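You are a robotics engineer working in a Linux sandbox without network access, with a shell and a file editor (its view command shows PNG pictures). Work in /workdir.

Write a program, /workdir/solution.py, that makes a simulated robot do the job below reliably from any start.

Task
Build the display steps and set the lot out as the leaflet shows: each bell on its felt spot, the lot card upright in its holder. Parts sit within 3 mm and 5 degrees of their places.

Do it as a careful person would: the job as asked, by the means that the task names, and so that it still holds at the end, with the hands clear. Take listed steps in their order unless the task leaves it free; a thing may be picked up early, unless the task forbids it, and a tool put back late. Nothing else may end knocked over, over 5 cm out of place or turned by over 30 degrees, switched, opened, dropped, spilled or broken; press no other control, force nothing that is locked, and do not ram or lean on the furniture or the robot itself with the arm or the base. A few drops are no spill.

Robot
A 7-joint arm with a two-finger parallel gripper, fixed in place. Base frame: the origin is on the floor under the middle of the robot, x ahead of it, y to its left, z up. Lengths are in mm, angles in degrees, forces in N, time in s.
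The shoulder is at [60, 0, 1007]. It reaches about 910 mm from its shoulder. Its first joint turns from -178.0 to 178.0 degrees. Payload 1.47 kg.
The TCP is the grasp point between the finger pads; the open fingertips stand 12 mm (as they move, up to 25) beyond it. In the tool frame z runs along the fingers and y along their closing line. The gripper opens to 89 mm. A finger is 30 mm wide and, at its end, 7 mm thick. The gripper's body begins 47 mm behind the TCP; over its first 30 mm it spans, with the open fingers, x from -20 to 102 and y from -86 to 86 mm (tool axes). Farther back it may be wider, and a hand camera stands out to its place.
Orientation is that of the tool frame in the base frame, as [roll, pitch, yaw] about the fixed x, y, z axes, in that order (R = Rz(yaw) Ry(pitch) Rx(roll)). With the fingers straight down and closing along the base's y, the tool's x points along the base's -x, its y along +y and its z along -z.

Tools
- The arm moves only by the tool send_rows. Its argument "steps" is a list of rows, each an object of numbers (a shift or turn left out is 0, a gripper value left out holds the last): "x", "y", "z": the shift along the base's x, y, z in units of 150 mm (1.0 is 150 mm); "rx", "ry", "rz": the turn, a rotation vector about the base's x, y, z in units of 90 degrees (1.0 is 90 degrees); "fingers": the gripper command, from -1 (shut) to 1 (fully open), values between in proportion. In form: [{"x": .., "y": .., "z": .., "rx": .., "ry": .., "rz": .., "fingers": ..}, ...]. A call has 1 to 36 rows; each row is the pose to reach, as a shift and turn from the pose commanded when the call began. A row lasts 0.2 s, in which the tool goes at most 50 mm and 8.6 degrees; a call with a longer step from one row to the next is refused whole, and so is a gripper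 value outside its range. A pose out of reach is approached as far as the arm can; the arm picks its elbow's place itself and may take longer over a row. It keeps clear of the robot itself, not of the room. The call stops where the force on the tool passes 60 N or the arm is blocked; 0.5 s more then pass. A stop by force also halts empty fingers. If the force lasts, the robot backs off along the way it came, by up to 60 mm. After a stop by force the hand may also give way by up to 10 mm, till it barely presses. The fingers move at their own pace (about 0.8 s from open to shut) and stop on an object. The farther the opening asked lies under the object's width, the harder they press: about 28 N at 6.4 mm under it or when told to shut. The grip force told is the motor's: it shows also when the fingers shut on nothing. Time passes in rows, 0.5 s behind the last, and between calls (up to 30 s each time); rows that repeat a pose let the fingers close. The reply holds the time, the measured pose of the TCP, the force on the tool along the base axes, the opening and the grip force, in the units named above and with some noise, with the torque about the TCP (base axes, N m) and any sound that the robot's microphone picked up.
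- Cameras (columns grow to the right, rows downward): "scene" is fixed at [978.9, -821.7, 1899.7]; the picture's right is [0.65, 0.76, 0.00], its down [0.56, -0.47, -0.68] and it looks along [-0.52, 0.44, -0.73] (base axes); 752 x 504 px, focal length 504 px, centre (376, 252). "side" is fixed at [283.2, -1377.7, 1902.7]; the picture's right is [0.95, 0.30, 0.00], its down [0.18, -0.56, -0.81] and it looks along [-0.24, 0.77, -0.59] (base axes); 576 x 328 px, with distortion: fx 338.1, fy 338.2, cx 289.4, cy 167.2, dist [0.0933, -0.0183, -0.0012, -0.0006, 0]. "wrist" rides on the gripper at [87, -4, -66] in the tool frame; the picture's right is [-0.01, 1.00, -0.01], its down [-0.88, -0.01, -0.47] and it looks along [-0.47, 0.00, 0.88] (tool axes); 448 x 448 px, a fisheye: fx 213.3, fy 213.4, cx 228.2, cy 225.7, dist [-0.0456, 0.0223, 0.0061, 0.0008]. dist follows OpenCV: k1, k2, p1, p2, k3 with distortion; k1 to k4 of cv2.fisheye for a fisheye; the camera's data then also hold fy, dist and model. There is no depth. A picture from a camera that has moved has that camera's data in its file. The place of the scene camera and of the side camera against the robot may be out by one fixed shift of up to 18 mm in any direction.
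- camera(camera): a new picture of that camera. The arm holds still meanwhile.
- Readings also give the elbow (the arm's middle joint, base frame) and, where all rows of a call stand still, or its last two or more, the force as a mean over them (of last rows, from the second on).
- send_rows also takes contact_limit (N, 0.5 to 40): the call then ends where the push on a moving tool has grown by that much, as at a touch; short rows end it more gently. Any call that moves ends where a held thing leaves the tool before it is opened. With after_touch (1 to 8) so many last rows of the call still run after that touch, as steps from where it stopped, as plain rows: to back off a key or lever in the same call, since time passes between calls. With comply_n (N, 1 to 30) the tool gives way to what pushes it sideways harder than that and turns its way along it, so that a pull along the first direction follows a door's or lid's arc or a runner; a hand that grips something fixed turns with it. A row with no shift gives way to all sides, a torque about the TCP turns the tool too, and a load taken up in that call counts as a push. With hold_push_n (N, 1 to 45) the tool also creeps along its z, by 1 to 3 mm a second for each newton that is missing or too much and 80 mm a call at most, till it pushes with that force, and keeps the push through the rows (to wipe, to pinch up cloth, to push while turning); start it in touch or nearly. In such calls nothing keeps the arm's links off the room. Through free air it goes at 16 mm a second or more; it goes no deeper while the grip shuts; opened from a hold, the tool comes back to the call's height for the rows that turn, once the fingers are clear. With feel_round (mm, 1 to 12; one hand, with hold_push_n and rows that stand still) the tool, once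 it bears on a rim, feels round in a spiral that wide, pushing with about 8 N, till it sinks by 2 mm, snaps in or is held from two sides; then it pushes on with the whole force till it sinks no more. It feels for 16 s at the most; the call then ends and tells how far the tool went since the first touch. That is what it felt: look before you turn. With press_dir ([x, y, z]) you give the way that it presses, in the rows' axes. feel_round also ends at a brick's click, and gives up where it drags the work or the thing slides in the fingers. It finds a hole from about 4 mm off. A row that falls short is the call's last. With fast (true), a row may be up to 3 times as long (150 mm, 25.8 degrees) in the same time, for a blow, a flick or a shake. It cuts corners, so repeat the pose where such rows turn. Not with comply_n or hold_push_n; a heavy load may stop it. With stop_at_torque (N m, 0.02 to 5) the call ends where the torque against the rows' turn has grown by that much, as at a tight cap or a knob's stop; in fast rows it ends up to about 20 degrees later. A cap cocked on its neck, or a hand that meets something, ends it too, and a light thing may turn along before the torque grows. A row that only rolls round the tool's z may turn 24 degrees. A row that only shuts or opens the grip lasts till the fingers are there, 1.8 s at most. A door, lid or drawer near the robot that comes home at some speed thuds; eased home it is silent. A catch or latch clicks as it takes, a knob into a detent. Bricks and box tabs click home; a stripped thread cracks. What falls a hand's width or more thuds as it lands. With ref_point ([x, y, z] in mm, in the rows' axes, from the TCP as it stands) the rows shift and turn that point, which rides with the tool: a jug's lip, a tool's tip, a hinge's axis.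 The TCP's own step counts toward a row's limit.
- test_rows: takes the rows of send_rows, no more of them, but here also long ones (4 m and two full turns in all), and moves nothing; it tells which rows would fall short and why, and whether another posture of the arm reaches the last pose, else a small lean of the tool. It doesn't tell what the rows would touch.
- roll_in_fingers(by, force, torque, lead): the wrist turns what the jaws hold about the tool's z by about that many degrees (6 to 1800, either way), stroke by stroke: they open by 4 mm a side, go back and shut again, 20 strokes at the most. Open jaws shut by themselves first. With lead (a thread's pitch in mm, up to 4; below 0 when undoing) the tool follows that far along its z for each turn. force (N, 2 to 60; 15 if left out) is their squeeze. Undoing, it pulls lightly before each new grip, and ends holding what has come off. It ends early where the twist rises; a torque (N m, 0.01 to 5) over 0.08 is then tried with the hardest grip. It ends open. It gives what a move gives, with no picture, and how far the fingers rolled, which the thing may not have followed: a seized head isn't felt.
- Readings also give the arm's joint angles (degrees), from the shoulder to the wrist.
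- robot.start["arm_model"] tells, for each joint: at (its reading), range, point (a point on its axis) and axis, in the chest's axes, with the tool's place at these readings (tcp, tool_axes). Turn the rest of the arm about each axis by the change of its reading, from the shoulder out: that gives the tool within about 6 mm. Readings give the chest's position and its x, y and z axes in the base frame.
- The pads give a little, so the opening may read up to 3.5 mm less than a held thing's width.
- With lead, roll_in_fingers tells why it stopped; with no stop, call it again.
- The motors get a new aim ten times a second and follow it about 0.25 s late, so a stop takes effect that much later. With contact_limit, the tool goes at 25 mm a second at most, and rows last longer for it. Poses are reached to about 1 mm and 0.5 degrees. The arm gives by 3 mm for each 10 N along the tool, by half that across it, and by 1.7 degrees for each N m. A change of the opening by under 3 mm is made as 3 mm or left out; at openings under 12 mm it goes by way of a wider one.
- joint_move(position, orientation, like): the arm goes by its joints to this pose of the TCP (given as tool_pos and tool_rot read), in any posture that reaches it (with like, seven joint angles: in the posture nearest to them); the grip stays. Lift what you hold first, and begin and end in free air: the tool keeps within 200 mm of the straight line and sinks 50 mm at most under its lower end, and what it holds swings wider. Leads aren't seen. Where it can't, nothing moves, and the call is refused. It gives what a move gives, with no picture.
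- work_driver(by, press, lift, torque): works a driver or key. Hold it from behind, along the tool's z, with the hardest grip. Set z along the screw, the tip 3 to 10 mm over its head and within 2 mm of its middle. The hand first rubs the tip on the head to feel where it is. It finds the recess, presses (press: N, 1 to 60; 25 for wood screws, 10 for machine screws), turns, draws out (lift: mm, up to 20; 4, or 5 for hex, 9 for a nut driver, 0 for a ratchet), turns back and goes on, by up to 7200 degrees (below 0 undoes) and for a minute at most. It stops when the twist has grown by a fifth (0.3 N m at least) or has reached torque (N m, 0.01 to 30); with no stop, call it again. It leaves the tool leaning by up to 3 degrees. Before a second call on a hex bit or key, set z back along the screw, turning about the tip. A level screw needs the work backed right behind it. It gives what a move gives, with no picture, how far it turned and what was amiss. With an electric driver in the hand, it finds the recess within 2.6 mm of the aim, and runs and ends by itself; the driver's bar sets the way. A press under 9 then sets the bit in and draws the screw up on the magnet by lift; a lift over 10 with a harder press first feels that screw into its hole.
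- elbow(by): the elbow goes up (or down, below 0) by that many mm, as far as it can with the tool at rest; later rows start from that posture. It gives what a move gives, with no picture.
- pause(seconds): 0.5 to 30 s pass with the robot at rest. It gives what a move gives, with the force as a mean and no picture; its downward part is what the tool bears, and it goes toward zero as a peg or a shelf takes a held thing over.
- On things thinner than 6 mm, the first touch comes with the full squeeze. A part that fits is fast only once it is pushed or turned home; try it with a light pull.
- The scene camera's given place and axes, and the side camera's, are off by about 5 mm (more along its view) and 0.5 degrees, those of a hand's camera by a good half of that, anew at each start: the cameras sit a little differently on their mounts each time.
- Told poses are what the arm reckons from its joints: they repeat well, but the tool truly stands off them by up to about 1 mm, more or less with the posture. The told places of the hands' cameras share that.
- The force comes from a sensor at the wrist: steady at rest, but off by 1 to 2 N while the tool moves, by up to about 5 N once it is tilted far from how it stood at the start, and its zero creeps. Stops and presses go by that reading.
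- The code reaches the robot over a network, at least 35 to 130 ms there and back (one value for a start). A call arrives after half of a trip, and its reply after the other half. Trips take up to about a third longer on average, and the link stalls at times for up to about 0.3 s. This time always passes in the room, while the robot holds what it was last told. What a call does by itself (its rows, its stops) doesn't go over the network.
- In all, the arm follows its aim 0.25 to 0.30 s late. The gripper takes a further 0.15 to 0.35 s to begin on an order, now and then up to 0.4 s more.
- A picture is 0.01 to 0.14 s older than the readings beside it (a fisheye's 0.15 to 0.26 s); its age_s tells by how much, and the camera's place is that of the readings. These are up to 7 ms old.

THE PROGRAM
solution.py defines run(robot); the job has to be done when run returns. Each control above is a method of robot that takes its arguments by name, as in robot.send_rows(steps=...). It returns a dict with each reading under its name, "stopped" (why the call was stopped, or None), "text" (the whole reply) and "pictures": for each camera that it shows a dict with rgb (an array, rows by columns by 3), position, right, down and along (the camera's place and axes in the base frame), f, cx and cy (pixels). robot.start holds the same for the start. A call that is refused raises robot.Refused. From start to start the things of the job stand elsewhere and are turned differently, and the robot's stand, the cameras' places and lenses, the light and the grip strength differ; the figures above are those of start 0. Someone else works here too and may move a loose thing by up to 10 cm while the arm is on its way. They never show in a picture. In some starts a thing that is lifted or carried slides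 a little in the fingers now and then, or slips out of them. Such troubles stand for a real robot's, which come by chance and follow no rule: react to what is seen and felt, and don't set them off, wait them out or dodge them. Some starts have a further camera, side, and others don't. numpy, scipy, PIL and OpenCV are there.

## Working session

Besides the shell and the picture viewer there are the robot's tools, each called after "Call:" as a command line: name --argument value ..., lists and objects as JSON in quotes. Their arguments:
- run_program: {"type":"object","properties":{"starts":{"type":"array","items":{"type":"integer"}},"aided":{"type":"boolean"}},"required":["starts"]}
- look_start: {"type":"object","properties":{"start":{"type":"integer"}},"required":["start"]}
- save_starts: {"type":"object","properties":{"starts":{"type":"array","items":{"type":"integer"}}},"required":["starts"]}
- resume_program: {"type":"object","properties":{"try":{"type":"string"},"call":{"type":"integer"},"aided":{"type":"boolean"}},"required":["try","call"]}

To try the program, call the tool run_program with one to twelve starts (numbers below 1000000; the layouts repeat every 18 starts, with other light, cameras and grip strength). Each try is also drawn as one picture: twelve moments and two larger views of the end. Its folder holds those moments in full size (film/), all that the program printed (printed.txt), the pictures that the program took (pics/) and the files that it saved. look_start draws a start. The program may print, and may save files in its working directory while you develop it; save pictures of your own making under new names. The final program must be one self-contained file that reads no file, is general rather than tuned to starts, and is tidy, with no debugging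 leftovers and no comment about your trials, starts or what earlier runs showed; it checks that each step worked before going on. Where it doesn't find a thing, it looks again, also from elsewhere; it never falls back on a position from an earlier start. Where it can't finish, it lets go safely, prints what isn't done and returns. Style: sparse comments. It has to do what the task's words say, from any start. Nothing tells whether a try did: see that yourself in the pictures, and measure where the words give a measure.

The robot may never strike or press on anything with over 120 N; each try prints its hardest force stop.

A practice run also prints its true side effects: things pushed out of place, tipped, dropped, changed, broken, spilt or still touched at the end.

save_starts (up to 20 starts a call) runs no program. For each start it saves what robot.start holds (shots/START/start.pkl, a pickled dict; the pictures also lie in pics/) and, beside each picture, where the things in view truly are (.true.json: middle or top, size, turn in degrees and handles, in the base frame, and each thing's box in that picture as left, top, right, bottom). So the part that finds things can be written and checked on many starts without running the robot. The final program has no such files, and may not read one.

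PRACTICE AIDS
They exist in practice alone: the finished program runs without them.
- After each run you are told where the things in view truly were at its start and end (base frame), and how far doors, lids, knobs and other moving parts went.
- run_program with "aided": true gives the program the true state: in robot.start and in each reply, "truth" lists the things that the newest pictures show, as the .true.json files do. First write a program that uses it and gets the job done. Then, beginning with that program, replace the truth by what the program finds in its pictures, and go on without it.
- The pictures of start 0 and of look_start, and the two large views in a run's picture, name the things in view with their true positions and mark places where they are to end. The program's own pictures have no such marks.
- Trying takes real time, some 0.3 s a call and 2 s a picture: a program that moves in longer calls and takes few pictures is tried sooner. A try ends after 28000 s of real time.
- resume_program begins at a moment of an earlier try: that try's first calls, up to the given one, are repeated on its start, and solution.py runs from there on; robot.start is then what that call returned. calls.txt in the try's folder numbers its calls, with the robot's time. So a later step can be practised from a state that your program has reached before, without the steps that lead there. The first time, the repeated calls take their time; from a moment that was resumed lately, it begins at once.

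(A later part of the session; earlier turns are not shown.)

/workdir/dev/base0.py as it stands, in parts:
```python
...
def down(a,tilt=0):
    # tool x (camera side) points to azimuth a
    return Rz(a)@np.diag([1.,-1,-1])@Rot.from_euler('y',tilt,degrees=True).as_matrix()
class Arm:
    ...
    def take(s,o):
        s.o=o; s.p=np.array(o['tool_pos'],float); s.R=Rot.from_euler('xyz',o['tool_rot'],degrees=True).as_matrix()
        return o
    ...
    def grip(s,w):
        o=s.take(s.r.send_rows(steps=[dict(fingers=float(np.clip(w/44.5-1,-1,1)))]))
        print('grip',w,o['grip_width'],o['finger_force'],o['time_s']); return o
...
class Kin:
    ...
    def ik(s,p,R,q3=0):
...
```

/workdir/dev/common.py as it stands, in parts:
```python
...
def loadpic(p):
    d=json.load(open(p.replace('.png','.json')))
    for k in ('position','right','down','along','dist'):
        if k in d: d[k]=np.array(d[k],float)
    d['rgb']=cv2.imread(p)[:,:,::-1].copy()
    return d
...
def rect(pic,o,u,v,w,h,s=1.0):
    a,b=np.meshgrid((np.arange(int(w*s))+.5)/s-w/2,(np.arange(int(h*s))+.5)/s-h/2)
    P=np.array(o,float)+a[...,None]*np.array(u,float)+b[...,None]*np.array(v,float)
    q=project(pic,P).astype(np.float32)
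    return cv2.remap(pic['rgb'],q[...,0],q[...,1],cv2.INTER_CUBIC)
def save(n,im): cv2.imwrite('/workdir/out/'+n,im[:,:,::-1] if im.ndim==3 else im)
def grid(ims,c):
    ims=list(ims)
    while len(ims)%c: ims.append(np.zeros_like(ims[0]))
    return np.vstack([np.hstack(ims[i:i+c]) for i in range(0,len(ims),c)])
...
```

Call:
run_program --starts '[0]' --aided true

```text
start 0: the program ran to its end; ended at 101 s after 82 calls; force stops 0; side effects: none; picture: runs/005_start0/film.png
truly, at the start (base frame, mm): display board middle [505.0, 211.0, 752.0], turned -148.0 degrees; stepped cheek middle [794.0, 41.0, 803.0], turned -150.0 degrees; stepped cheek middle [835.0, 64.0, 803.0], turned -150.0 degrees; slotted brace middle [315.0, 554.0, 769.0], turned 130.0 degrees; display tread middle [160.0, 430.0, 757.0], turned 130.0 degrees; display tread middle [210.0, 480.0, 757.0], turned 129.0 degrees; display tread middle [270.0, 523.0, 757.0], turned 130.0 degrees; brass knob bell middle [654.0, -15.0, 767.0], turned 107.0 degrees; nickel knob bell middle [623.0, 27.0, 767.0], turned 78.0 degrees; copper knob bell middle [683.0, -66.0, 767.0], turned -21.0 degrees; blue enamel bell middle [726.0, -37.0, 776.0], turned 97.0 degrees; red enamel bell middle [755.0, 38.0, 776.0], turned -73.0 degrees; green enamel bell middle [672.0, 33.0, 776.0], turned -34.0 degrees; tall nickel bell middle [700.0, -128.0, 786.0], turned 88.0 degrees; tall copper bell middle [783.0, -91.0, 786.0], turned 37.0 degrees; tall brass bell middle [705.0, 86.0, 786.0], turned 81.0 degrees
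truly, at the end (base frame, mm): display board middle [505.0, 211.0, 752.0], turned -148.0 degrees; stepped cheek middle [794.0, 41.0, 803.0], turned -150.0 degrees; stepped cheek middle [835.0, 64.0, 803.0], turned -150.0 degrees; slotted brace middle [315.0, 554.0, 769.0], turned 130.0 degrees; display tread middle [160.0, 430.0, 757.0], turned 130.0 degrees; display tread middle [210.0, 480.0, 757.0], turned 129.0 degrees; display tread middle [270.0, 523.0, 757.0], turned 130.0 degrees; brass knob bell middle [654.0, -15.0, 767.0], turned 107.0 degrees; nickel knob bell middle [623.0, 27.0, 767.0], turned 78.0 degrees; copper knob bell middle [683.0, -66.0, 767.0], turned -21.0 degrees; blue enamel bell middle [726.0, -37.0, 776.0], turned 97.0 degrees; red enamel bell middle [755.0, 38.0, 776.0], turned -73.0 degrees; green enamel bell middle [672.0, 33.0, 776.0], turned -34.0 degrees; tall nickel bell middle [700.0, -128.0, 786.0], turned 88.0 degrees; tall copper bell middle [783.0, -91.0, 786.0], turned 37.0 degrees; tall brass bell middle [705.0, 86.0, 786.0], turned 81.0 degrees
9, -10.2, 29.9] [14.4, -7.2, 12.9, 135.9, 3.4, 41.0, -4.9] [0.2, -0.5, 0.1] None [] 39.5
go [245.7 349.2 819.9] -> [246.2, 348.9, 819.8] [-179.9, -9.9, 40.0] [27.3, -4.1, 36.1, 151.7, -3.7, 22.5, 26.7] [-0.1, 0.3, 0.1] None [] 43.4
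go [191.  494.1 814. ] -> [191.5, 494.4, 813.7] [179.8, -0.1, -49.9] [47.2, 23.0, 29.3, 117.5, -16.1, 43.6, 136.3] [0.0, -0.1, -0.1] None [] 47.5
go [191.  564.1 814. ] -> [190.6, 563.7, 813.9] [-180.0, -0.1, -49.8] [54.1, 34.1, 26.7, 100.2, -19.3, 50.4, 139.2] [0.0, 0.2, -0.3] None [] 49.6
go [167.2 438.9 808.2] -> [166.5, 439.5, 808.8] [-179.7, -19.9, 39.9] [43.7, 8.4, 32.6, 142.2, -49.4, 20.8, 80.6] [0.1, 0.1, -0.4] None [] 54.5
go [272.2 512.9 828.2] -> [272.2, 512.9, 828.1] [179.8, -19.9, 40.1] [37.5, 22.3, 32.1, 121.6, -46.5, 28.6, 65.1] [-0.1, 0.1, 0.1] None [] 57.8
go [437.7 159.4 969.9] -> [437.5, 160.1, 969.9] [-180.0, -9.9, 29.7] [8.5, -19.0, 13.0, 137.9, 7.3, 51.0, -12.7] [0.1, 0.4, 0.1] None [] 62.5
go [747.  -83.3 904. ] -> [746.8, -83.8, 903.8] [-179.9, -0.2, 120.3] [-8.6, 53.1, 3.5, 48.2, -2.7, 79.0, -126.2] [-0.2, -0.6, 0.0] None [] 66.7
go [744.7   7.9 878.2] -> [744.9, 8.2, 878.5] [180.0, -19.7, 29.9] [1.7, 35.6, -4.2, 87.7, 19.2, 41.3, -44.0] [-0.2, 0.2, 0.0] None [] 70.8
go [772.7  23.4 889.9] -> [773.0, 22.7, 889.6] [-179.9, -10.2, 29.9] [4.7, 47.9, -7.5, 62.1, 12.1, 61.8, -34.8] [0.1, -0.2, 0.1] None [] 73.7
go [537.7   9.4 969.9] -> [538.5, 9.1, 970.0] [-179.9, -10.2, 29.9] [8.1, -4.5, -8.9, 123.9, 5.8, 51.9, -34.0] [-0.3, 0.3, -0.1] None [] 77.6
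[-13.2  -0.8   0.  120.8  31.1  41.5 116.6] 2.3268893039585236e-06
jump [ 600  -70 1000] -> [600.4, -70.2, 999.8] [-179.9, 30.0, -149.9] [-1.6, -0.7, -11.5, 120.7, 30.8, 41.5, 116.7] None 83.3
go [751.8  21.6 916.3] -> [752.0, 22.1, 916.1] [180.0, 29.9, -149.9] [4.6, 30.5, -6.7, 93.3, 33.2, 34.4, 125.5] [0.0, -0.3, 0.6] None [] 84.9
go [788.3  42.6 947.7] -> [787.6, 42.7, 948.2] [179.9, 20.0, -150.4] [8.5, 41.9, -12.4, 66.6, 21.7, 56.1, 141.2] [-0.1, -0.4, 0.1] None [] 86.9
go [ 588.3   55.6 1017.7] -> [588.9, 54.6, 1017.6] [-179.9, 20.0, -149.9] [17.8, -2.4, -14.7, 117.3, 11.1, 47.7, 146.7] [-0.2, 0.1, 0.3] None [] 90.7
[  75.2   -8.8    0.   130.3  -28.8   36.8 -124.8] 3.0125318892602934e-05
jump [ 230  480 1000] -> [230.4, 479.6, 1000.0] [-180.0, 30.1, -140.2] [68.5, -8.9, 6.4, 130.4, -27.4, 36.4, -125.7] None 97.8
go [295.4 542.7 836.3] -> [294.9, 543.6, 836.4] [180.0, 29.8, -139.7] [70.3, 21.9, -4.0, 120.1, -46.7, 15.9, -110.4] [0.0, 0.4, -0.3] None [] 99.4
```

```bash
cd /workdir/dev; python3 -c "
from common import *
fs=sorted(glob.glob('../runs/005_start0/pics/*wrist.png'))[1:]
print([f[-13:] for f in fs])
P=[loadpic(f) for f in fs]
bl=np.array([524,444,741.]);u=np.array([.837,-.548,0]);b=np.array([.548,.837,0]);v=.5*b+[0,0,.866]
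ims=[rect(P[i],bl+x*u+y*v,u,-v,230,110,4) for i,x,y in ((1,105,225),(2,315,225),(4,105,135),(3,315,135),(5,105,50),(6,315,50))]
save('a.png',grid(ims,2))
"
```

```text
['004_wrist.png', '008_wrist.png', '012_wrist.png', '015_wrist.png', '019_wrist.png', '022_wrist.png', '026_wrist.png', '029_wrist.png', '034_wrist.png', '038_wrist.png', '041_wrist.png', '045_wrist.png', '048_wrist.png', '052_wrist.png', '055_wrist.png', '059_wrist.png', '062_wrist.png', '066_wrist.png', '070_wrist.png', '073_wrist.png', '077_wrist.png', '080_wrist.png', '085_wrist.png', '088_wrist.png', '092_wrist.png', '097_wrist.png']
```

View /workdir/out/a.png

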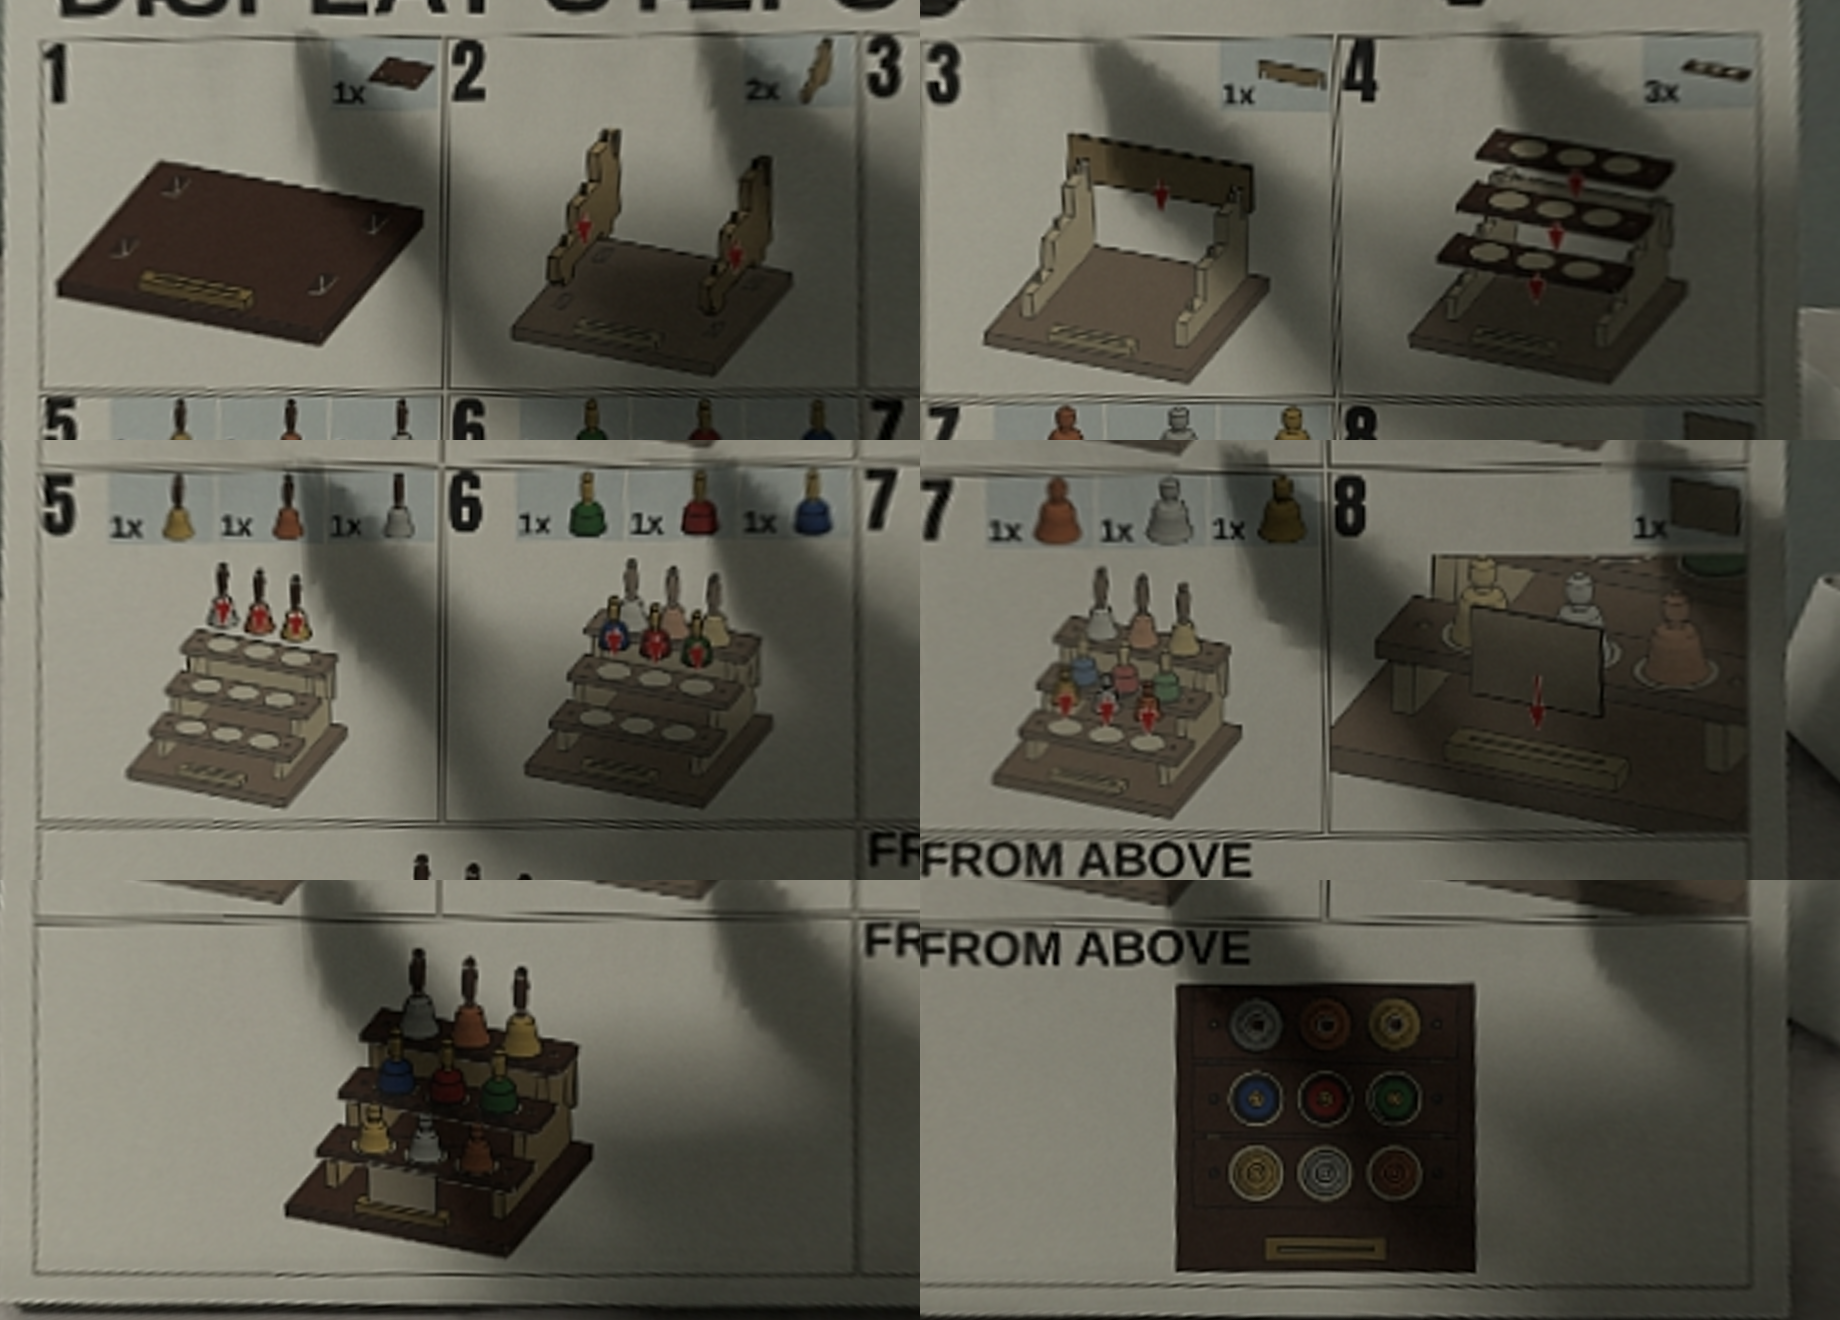

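```bash
cd /workdir/dev; python3 -c "
from common import *
fs=sorted(glob.glob('../runs/005_start0/pics/*wrist.png'))[1:]
P=[loadpic(f) for f in fs]
ims=[]
for i in (9,12,13,14,16,18,19,20,22,23,25,10):
    im=cv2.resize(P[i]['rgb'][:380],None,fx=1.3,fy=1.3,interpolation=cv2.INTER_CUBIC); cv2.putText(im,str(i),(5,20),0,.7,(255,255,0),2); ims.append(im)
save('a.png',grid(ims,3))
"
```

```text
(no output)
```

View /workdir/out/a.png

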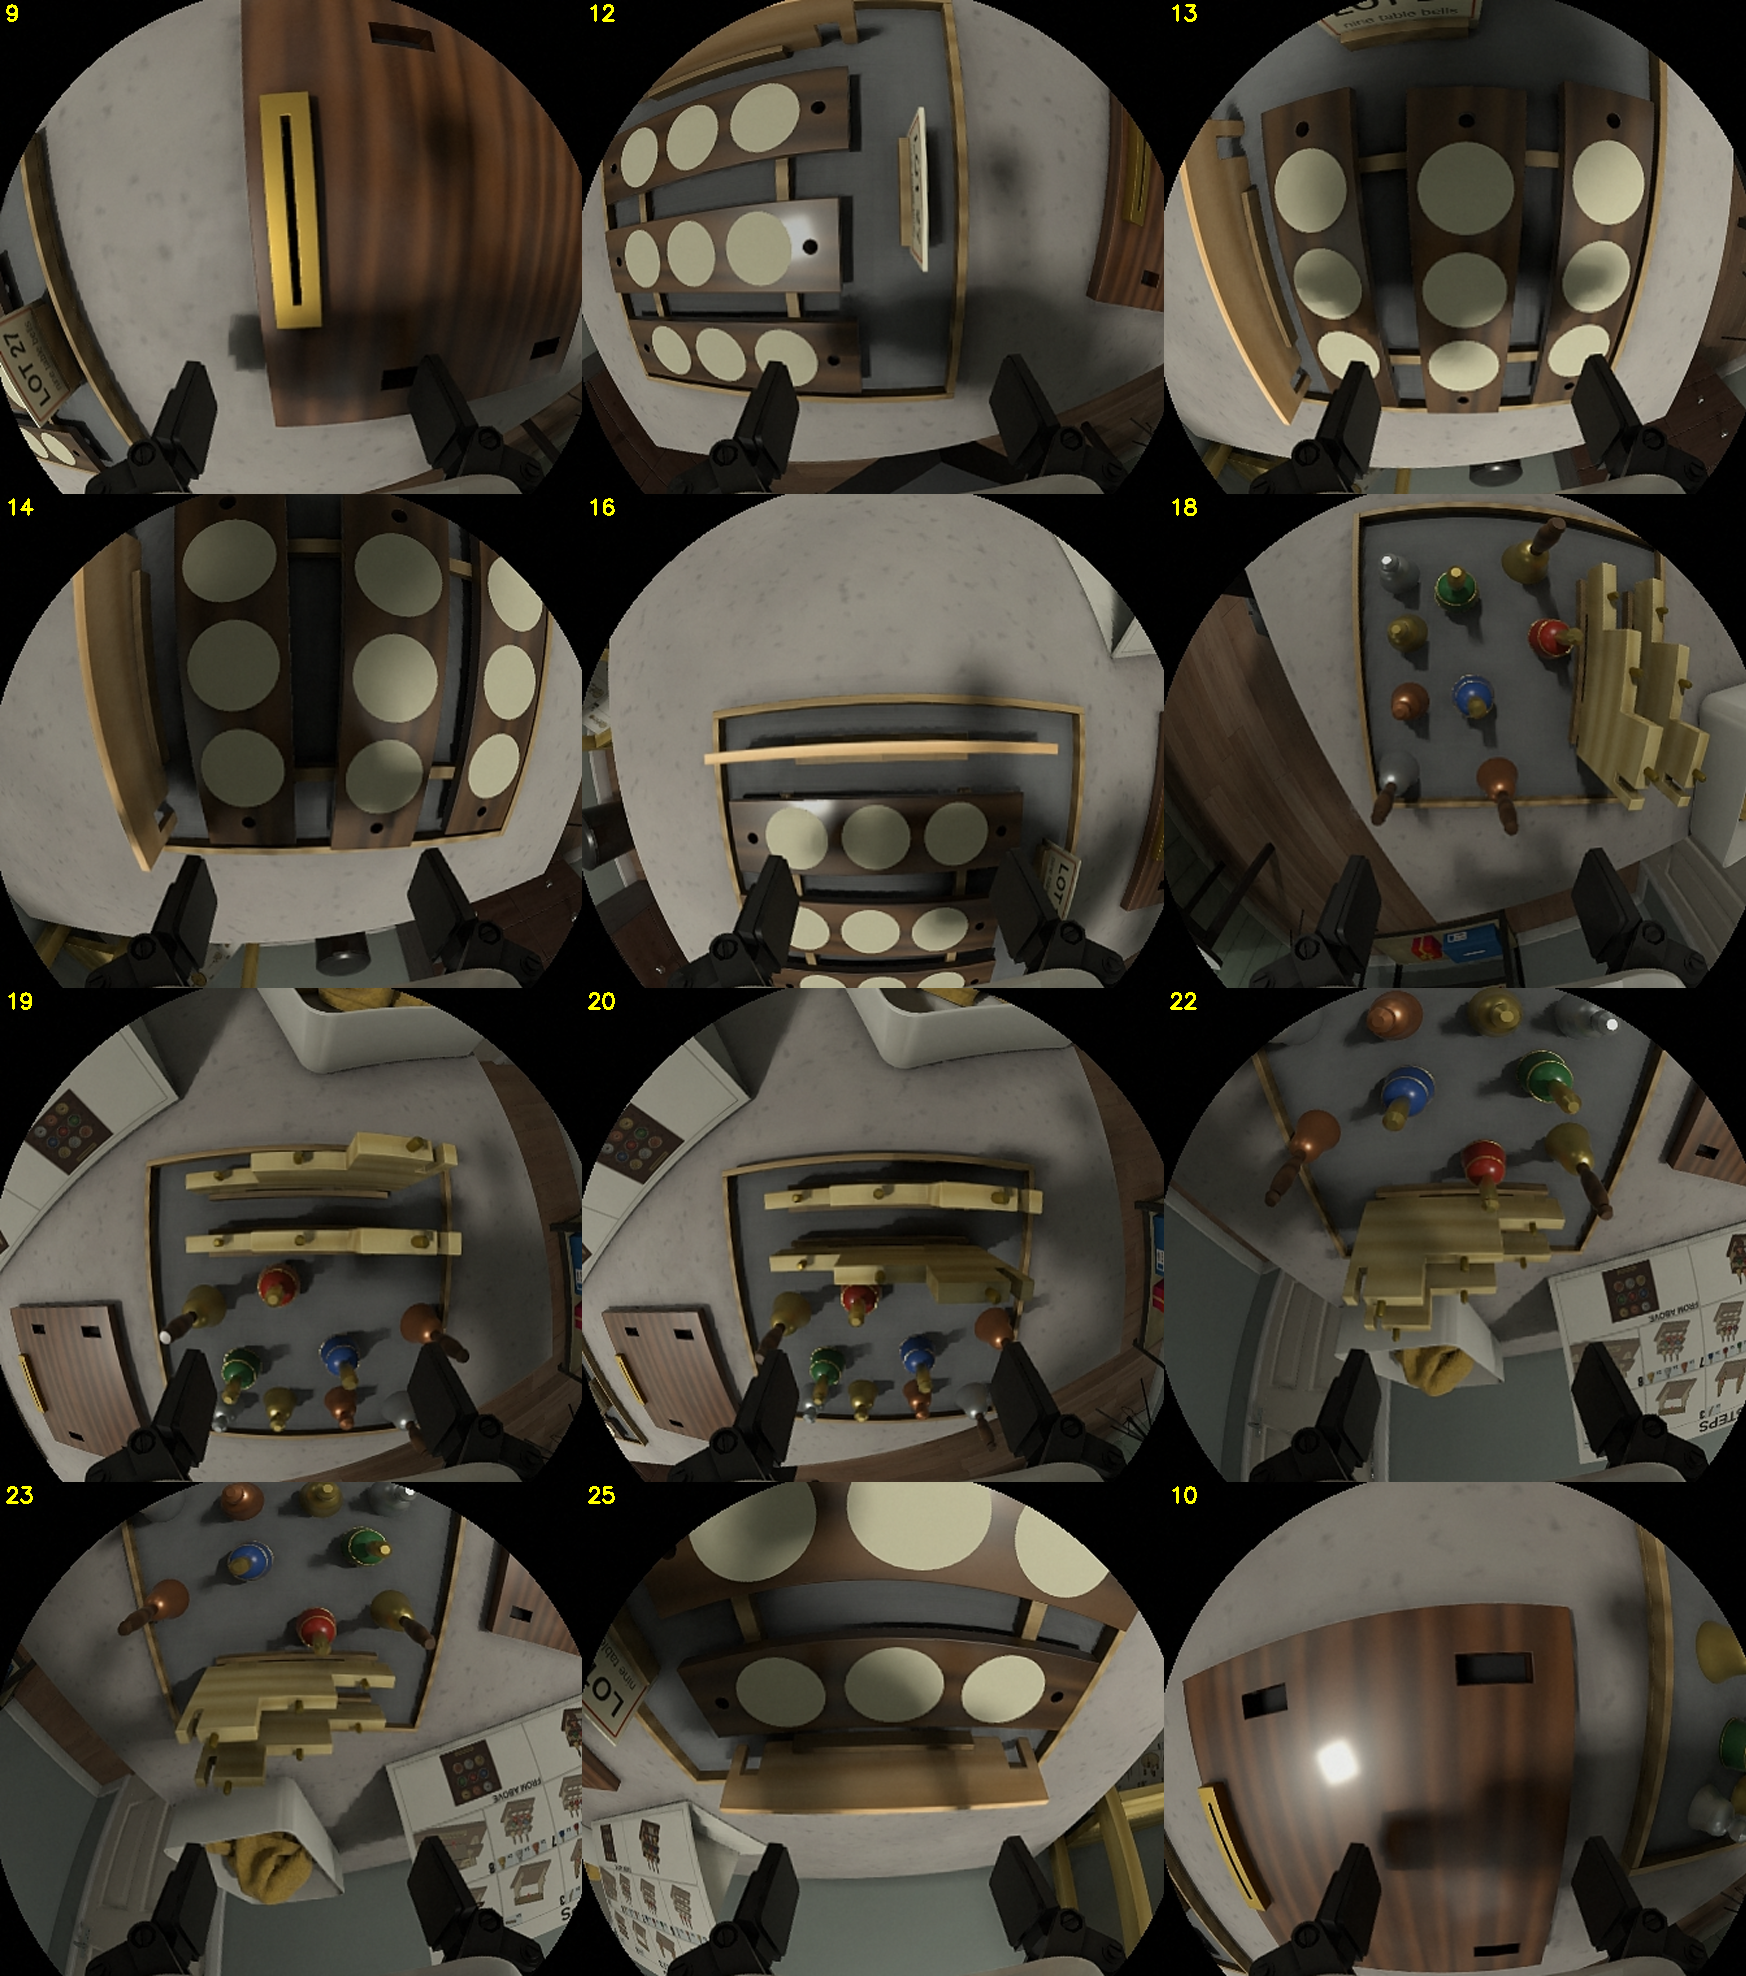

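```bash
cd /workdir/dev; cat >> common.py <<'E'
def gridded(pic,o,u,v,x0,x1,y0,y1,s=5,step=10,gain=1.4):
    u=np.array(u,float);v=np.array(v,float)
    im=rect(pic,np.array(o,float)+u*(x0+x1)/2+v*(y0+y1)/2,u,-v,x1-x0,y1-y0,s)
    im=np.clip(255*(im/255.)**(1/gain),0,255).astype(np.uint8); g=im.copy()
    for x in range(-(-x0//step)*step,x1+1,step):
        X=int((x-x0)*s); cv2.line(g,(X,0),(X,g.shape[0]),(0,255,255),1)
    for y in range(-(-y0//step)*step,y1+1,step):
        Y=int((y1-y)*s); cv2.line(g,(0,Y),(g.shape[1],Y),(0,255,255),1)
    im=cv2.addWeighted(im,.8,g,.2,0)
    for x in range(-(-x0//step)*step,x1+1,step): cv2.putText(im,str(x),(int((x-x0)*s)-8,10),0,.33,(255,255,0),1)
    for y in range(-(-y0//step)*step,y1+1,step): cv2.putText(im,str(y),(0,int((y1-y)*s)+3),0,.33,(255,255,0),1)
    return im
def axes(yaw,s=1):
    c,n=np.cos(np.radians(yaw)),np.sin(np.radians(yaw)); return s*np.array([c,n,0]),s*np.array([-n,c,0]),s*np.array([0,0,1.])
def stack(ims,ax=0):
    m=max(i.shape[1-ax] for i in ims)
    return np.concatenate([np.pad(i,((0,0),(0,m-i.shape[1]),(0,0)) if ax==0 else ((0,m-i.shape[0]),(0,0),(0,0))) for i in ims],ax)
def runpics(r,cam='wrist'):
    return [loadpic(f) for f in sorted(glob.glob(f'/workdir/runs/{r:03d}_*/pics/*{cam}.png'),key=lambda f:int(os.path.basename(f).split('_')[0]))]
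E
python3 -c "
from common import *
P=runpics(5)[1:]; S=.974
X,Y,Z=axes(-150,S); o=np.array([794,41,745.])
a=gridded(P[22],o+6*X,Y,Z,-95,95,-5,125,4.5)
b=gridded(P[18],o+6*X,Y,Z,-95,95,-5,125,4.5)
X,Y,Z=axes(130,S); o=np.array([315,554,745.])
c=gridded(P[25],o+3*Y,X,Z,-110,110,-10,60,3.9)
X,Y,Z=axes(129,S); o=np.array([210,480,761.])
d=gridded(P[15],o,X,Y,-110,110,-35,35,3.9)
X,Y,Z=axes(-148,S); o=np.array([505,211,739.5])
e=gridded(P[8],o+16*Z,X,Y,-120,120,-120,120,3.5)
f=gridded(P[9],o+26*Z,X,Y,-60,60,-115,-70,7)
g=gridded(P[10],o+16*Z,X,Y,-120,0,-70,115,2.8)
save('a.png',stack([stack([a,b],1),stack([c,d],1),stack([e,stack([f,g])],1)]))
"
```

```text
(no output)
```

View /workdir/out/a.png

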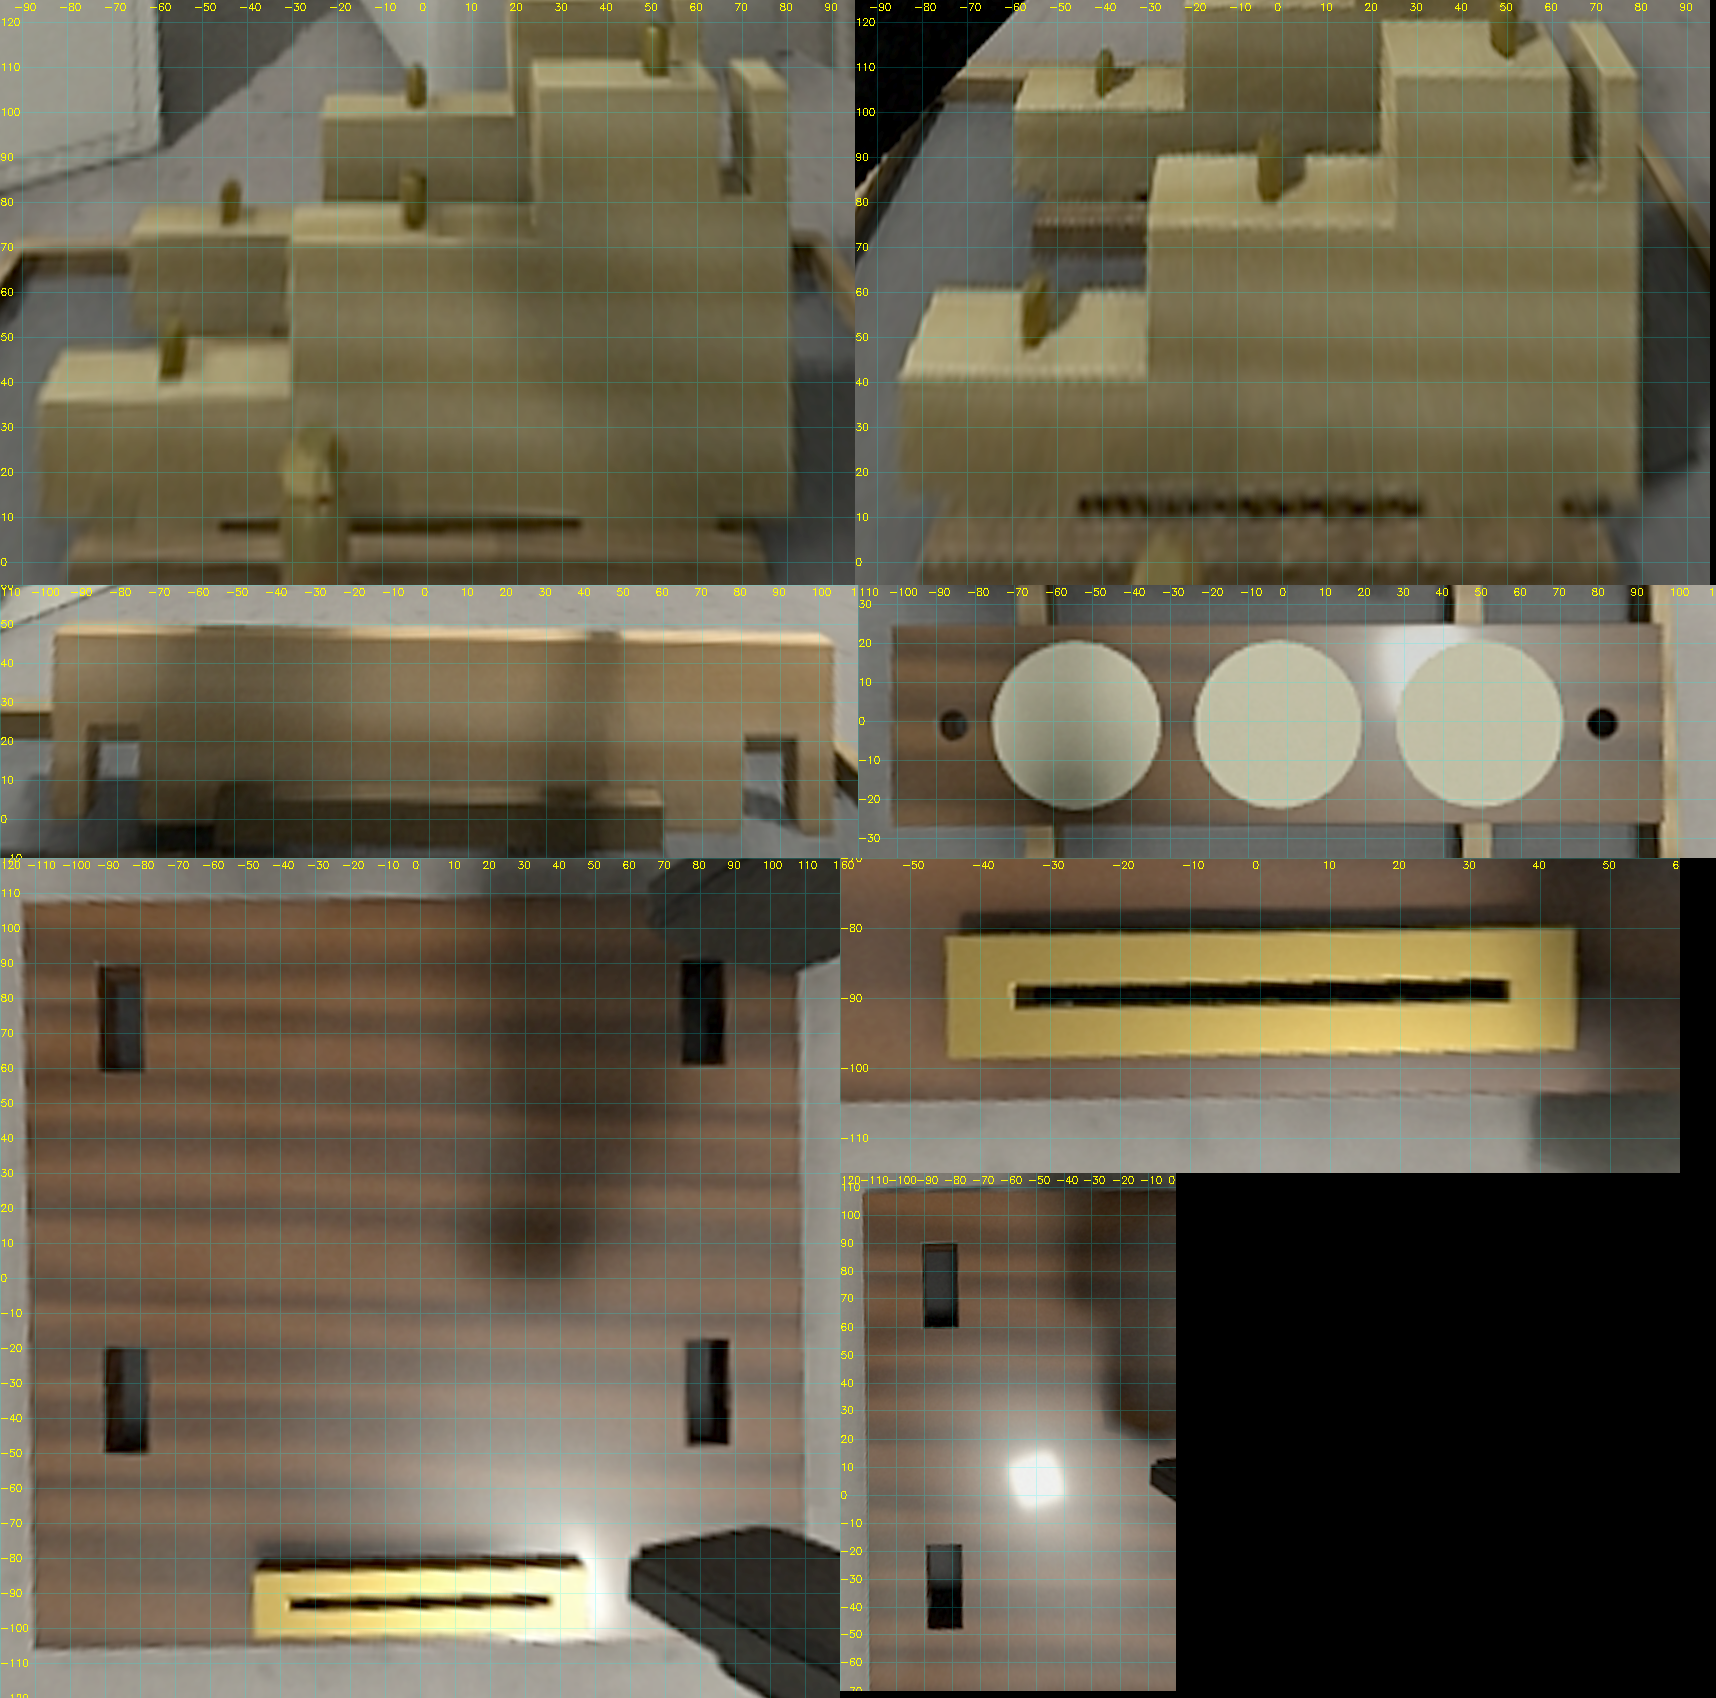

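```bash
cd /workdir; cat dev/base0.py > solution.py; cat >> solution.py <<'E'
def run(robot):
    np.set_printoptions(precision=2,suppress=True,linewidth=160)
    a=Arm(robot); k=Kin(robot.start)
    def jump(p,R):
        q,e=k.ik(np.array(p,float),R); a.jump(p,R,q)
    p=np.array([505,211,900.]);R=down(30)
    jump(p,R)
    def mv(d,rv=(0,0,0),n=1,hold=0,**kw):
        nonlocal p,R
        d=np.array(d,float);rv=np.array(rv,float)
        rows=[dict(zip(('x','y','z','rx','ry','rz'),map(float,np.r_[d/150,rv/90]*min(1,i/n)))) for i in range(1,n+1+hold)]
        o=a.take(robot.send_rows(steps=rows,**kw)); p=p+d;R=Rot.from_rotvec(rv,degrees=True).as_matrix()@R
        print(d,rv,'err',a.p-p,Rot.from_matrix(a.R@R.T).as_rotvec(degrees=True),o['contact_force'],o['time_s'],o['stopped'])
        return o
    for i in range(3): mv((0,0,0))
    for i in range(4): mv((.3,0,0))
    for i in range(4): mv((-.3,0,0))
    for i in range(3): mv((0,.3,0))
    for i in range(3): mv((0,-.3,0))
    for i in range(3): mv((0,0,0),(0,0,.2))
    for i in range(4): mv((0,0,-3))
    for i in range(3): mv((0,0,-10),n=3,hold=2)
    for i in range(3): mv((0,0,-10),n=3,contact_limit=5)
    a.grip(0)
    o=mv((0,0,-70),n=20,contact_limit=5); print(o['text'])
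    p=a.p;R=a.R
    for i in range(2): mv((0,0,0))
    for i in range(6): mv((0,0,1),hold=2)
    mv((0,0,10))
    o=mv((0,0,-18),n=36,contact_limit=3);print(o['text'])
    p=a.p;R=a.R
    for i in range(2): mv((0,0,0))
    for i in range(4): mv((0,0,-1),hold=2)
    mv((0,0,30))
    for w in (20,40,60,62,64,70,10,6,89): a.grip(w)
E
```

```text
(no output)
```

Call:
run_program --starts '[0]' --aided true

```text
start 0: the program ran to its end; ended at 74 s after 59 calls; force stops 0; side effects: none; picture: runs/006_start0/film.png
truly, at the start (base frame, mm): display board middle [505.0, 211.0, 752.0], turned -148.0 degrees; stepped cheek middle [794.0, 41.0, 803.0], turned -150.0 degrees; stepped cheek middle [835.0, 64.0, 803.0], turned -150.0 degrees; slotted brace middle [315.0, 554.0, 769.0], turned 130.0 degrees; display tread middle [160.0, 430.0, 757.0], turned 130.0 degrees; display tread middle [210.0, 480.0, 757.0], turned 129.0 degrees; display tread middle [270.0, 523.0, 757.0], turned 130.0 degrees; brass knob bell middle [654.0, -15.0, 767.0], turned 107.0 degrees; nickel knob bell middle [623.0, 27.0, 767.0], turned 78.0 degrees; copper knob bell middle [683.0, -66.0, 767.0], turned -21.0 degrees; blue enamel bell middle [726.0, -37.0, 776.0], turned 97.0 degrees; red enamel bell middle [755.0, 38.0, 776.0], turned -73.0 degrees; green enamel bell middle [672.0, 33.0, 776.0], turned -34.0 degrees; tall nickel bell middle [700.0, -128.0, 786.0], turned 88.0 degrees; tall copper bell middle [783.0, -91.0, 786.0], turned 37.0 degrees; tall brass bell middle [705.0, 86.0, 786.0], turned 81.0 degrees
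truly, at the end (base frame, mm): display board middle [505.0, 211.0, 752.0], turned -148.0 degrees; stepped cheek middle [794.0, 41.0, 803.0], turned -150.0 degrees; stepped cheek middle [835.0, 64.0, 803.0], turned -150.0 degrees; slotted brace middle [315.0, 554.0, 769.0], turned 130.0 degrees; display tread middle [160.0, 430.0, 757.0], turned 130.0 degrees; display tread middle [210.0, 480.0, 757.0], turned 129.0 degrees; display tread middle [270.0, 523.0, 757.0], turned 130.0 degrees; brass knob bell middle [654.0, -15.0, 767.0], turned 107.0 degrees; nickel knob bell middle [623.0, 27.0, 767.0], turned 78.0 degrees; copper knob bell middle [683.0, -66.0, 767.0], turned -21.0 degrees; blue enamel bell middle [726.0, -37.0, 776.0], turned 97.0 degrees; red enamel bell middle [755.0, 38.0, 776.0], turned -73.0 degrees; green enamel bell middle [672.0, 33.0, 776.0], turned -34.0 degrees; tall nickel bell middle [700.0, -128.0, 786.0], turned 88.0 degrees; tall copper bell middle [783.0, -91.0, 786.0], turned 37.0 degrees; tall brass bell middle [705.0, 86.0, 786.0], turned 81.0 degrees
axes: [[1.0, 0.0, 0.0], [0.0, 1.0, 0.0], [0.0, 0.0, 1.0]]
stopped in row 16: the force on the tool changed by as much as was asked; the commanded pose now lies on the row's line, as far along as the tool got
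[0. 0. 0.] [0. 0. 0.] err [ 0.  -0.1  0. ] [0. 0. 0.] [-0.8, -0.4, 1.5] 38.5 None
[0. 0. 0.] [0. 0. 0.] err [0.1 0.  0. ] [0. 0. 0.] [-0.2, -0.1, 0.4] 39.3 None
[0. 0. 1.] [0. 0. 0.] err [-0.1 -0.1 -0.4] [0. 0. 0.] [-0.1, -0.5, 0.5] 40.5 None
[0. 0. 1.] [0. 0. 0.] err [ 0.  -0.1 -0.3] [0. 0. 0.] [-0.2, -0.2, 0.2] 41.7 None
[0. 0. 1.] [0. 0. 0.] err [ 0.4 -0.1 -0.2] [0. 0. 0.] [-0.2, 0.0, -0.2] 42.9 None
[0. 0. 1.] [0. 0. 0.] err [ 0.2 -0.2 -0.2] [0. 0. 0.] [-0.2, 0.2, -0.4] 44.1 None
[0. 0. 1.] [0. 0. 0.] err [ 0.1 -0.1 -0.3] [0. 0. 0.] [-0.1, 0.0, -0.1] 45.3 None
[0. 0. 1.] [0. 0. 0.] err [ 0.1 -0.1 -0.2] [0. 0. 0.] [-0.3, -0.1, -0.2] 46.5 None
[ 0.  0. 10.] [0. 0. 0.] err [-0.2 -0.3 -1. ] [0. 0. 0.] [-0.1, 0.2, -0.1] 47.3 None
[  0.   0. -18.] [0. 0. 0.] err [ 0.2 -0.5  1.8] [0. 0. 0.] [0.0, 0.1, 0.0] 54.5 stopped in row 33: the force on the tool changed by as much as was asked; the commanded pose now lies on the row's line, as far along as the tool got
time_s: 54.5
tool_pos: [505.2, 210.9, 779.0]
tool_rot: [-179.9, 0.1, 30.7]
contact_force: [0.0, 0.1, 0.0]
wrist_torque: [-0.02, 0.0, 0.0]
grip_width: 0.0
finger_force: 22.7
joint angles: [24.2, 21.4, 1.1, 123.3, -0.6, 35.4, -5.0]
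elbow: [202.0, 65.0, 1260.8]
joints allow a turn about the tool's z of: [220.0, -210.0]
chest position: [0.1, 0.2, 1007.1]
chest axes: [[1.0, 0.0, 0.0], [0.0, 1.0, 0.0], [0.0, 0.0, 1.0]]
stopped in row 33: the force on the tool changed by as much as was asked; the commanded pose now lies on the row's line, as far along as the tool got
[0. 0. 0.] [0. 0. 0.] err [0. 0. 0.] [0. 0. 0.] [-0.2, 0.1, 0.1] 55.3 None
[0. 0. 0.] [0. 0. 0.] err [0. 0. 0.] [0. 0. 0.] [0.0, 0.2, 0.2] 56.1 None
[ 0.  0. -1.] [0. 0. 0.] err [0.1 0.1 0.9] [0. 0. 0.] [0.3, 0.2, 1.9] 57.3 None
[ 0.  0. -1.] [0. 0. 0.] err [0.1 0.1 1.9] [0. 0. 0.] [-1.5, -0.5, 5.1] 58.5 None
[ 0.  0. -1.] [0. 0. 0.] err [0.1 0.1 2.9] [0. 0. 0.] [-2.5, -1.2, 7.0] 59.7 None
[ 0.  0. -1.] [0. 0. 0.] err [0.1 0.1 3.9] [0. 0. 0.] [-3.7, -1.7, 9.1] 60.9 None
[ 0.  0. 30.] [0. 0. 0.] err [ 0.   0.  -0.2] [0. 0. 0.] [-0.1, -0.1, 0.3] 61.7 None
grip 20 20.0 0.1 62.9
grip 40 40.0 0.0 64.1
grip 60 60.1 0.0 65.5
grip 62 62.8 0.1 66.8
grip 64 62.8 0.0 67.7
grip 70 69.9 0.0 68.9
grip 10 9.2 0.1 70.7
grip 6 6.4 0.0 72.0
grip 89 88.8 0.1 73.8
```

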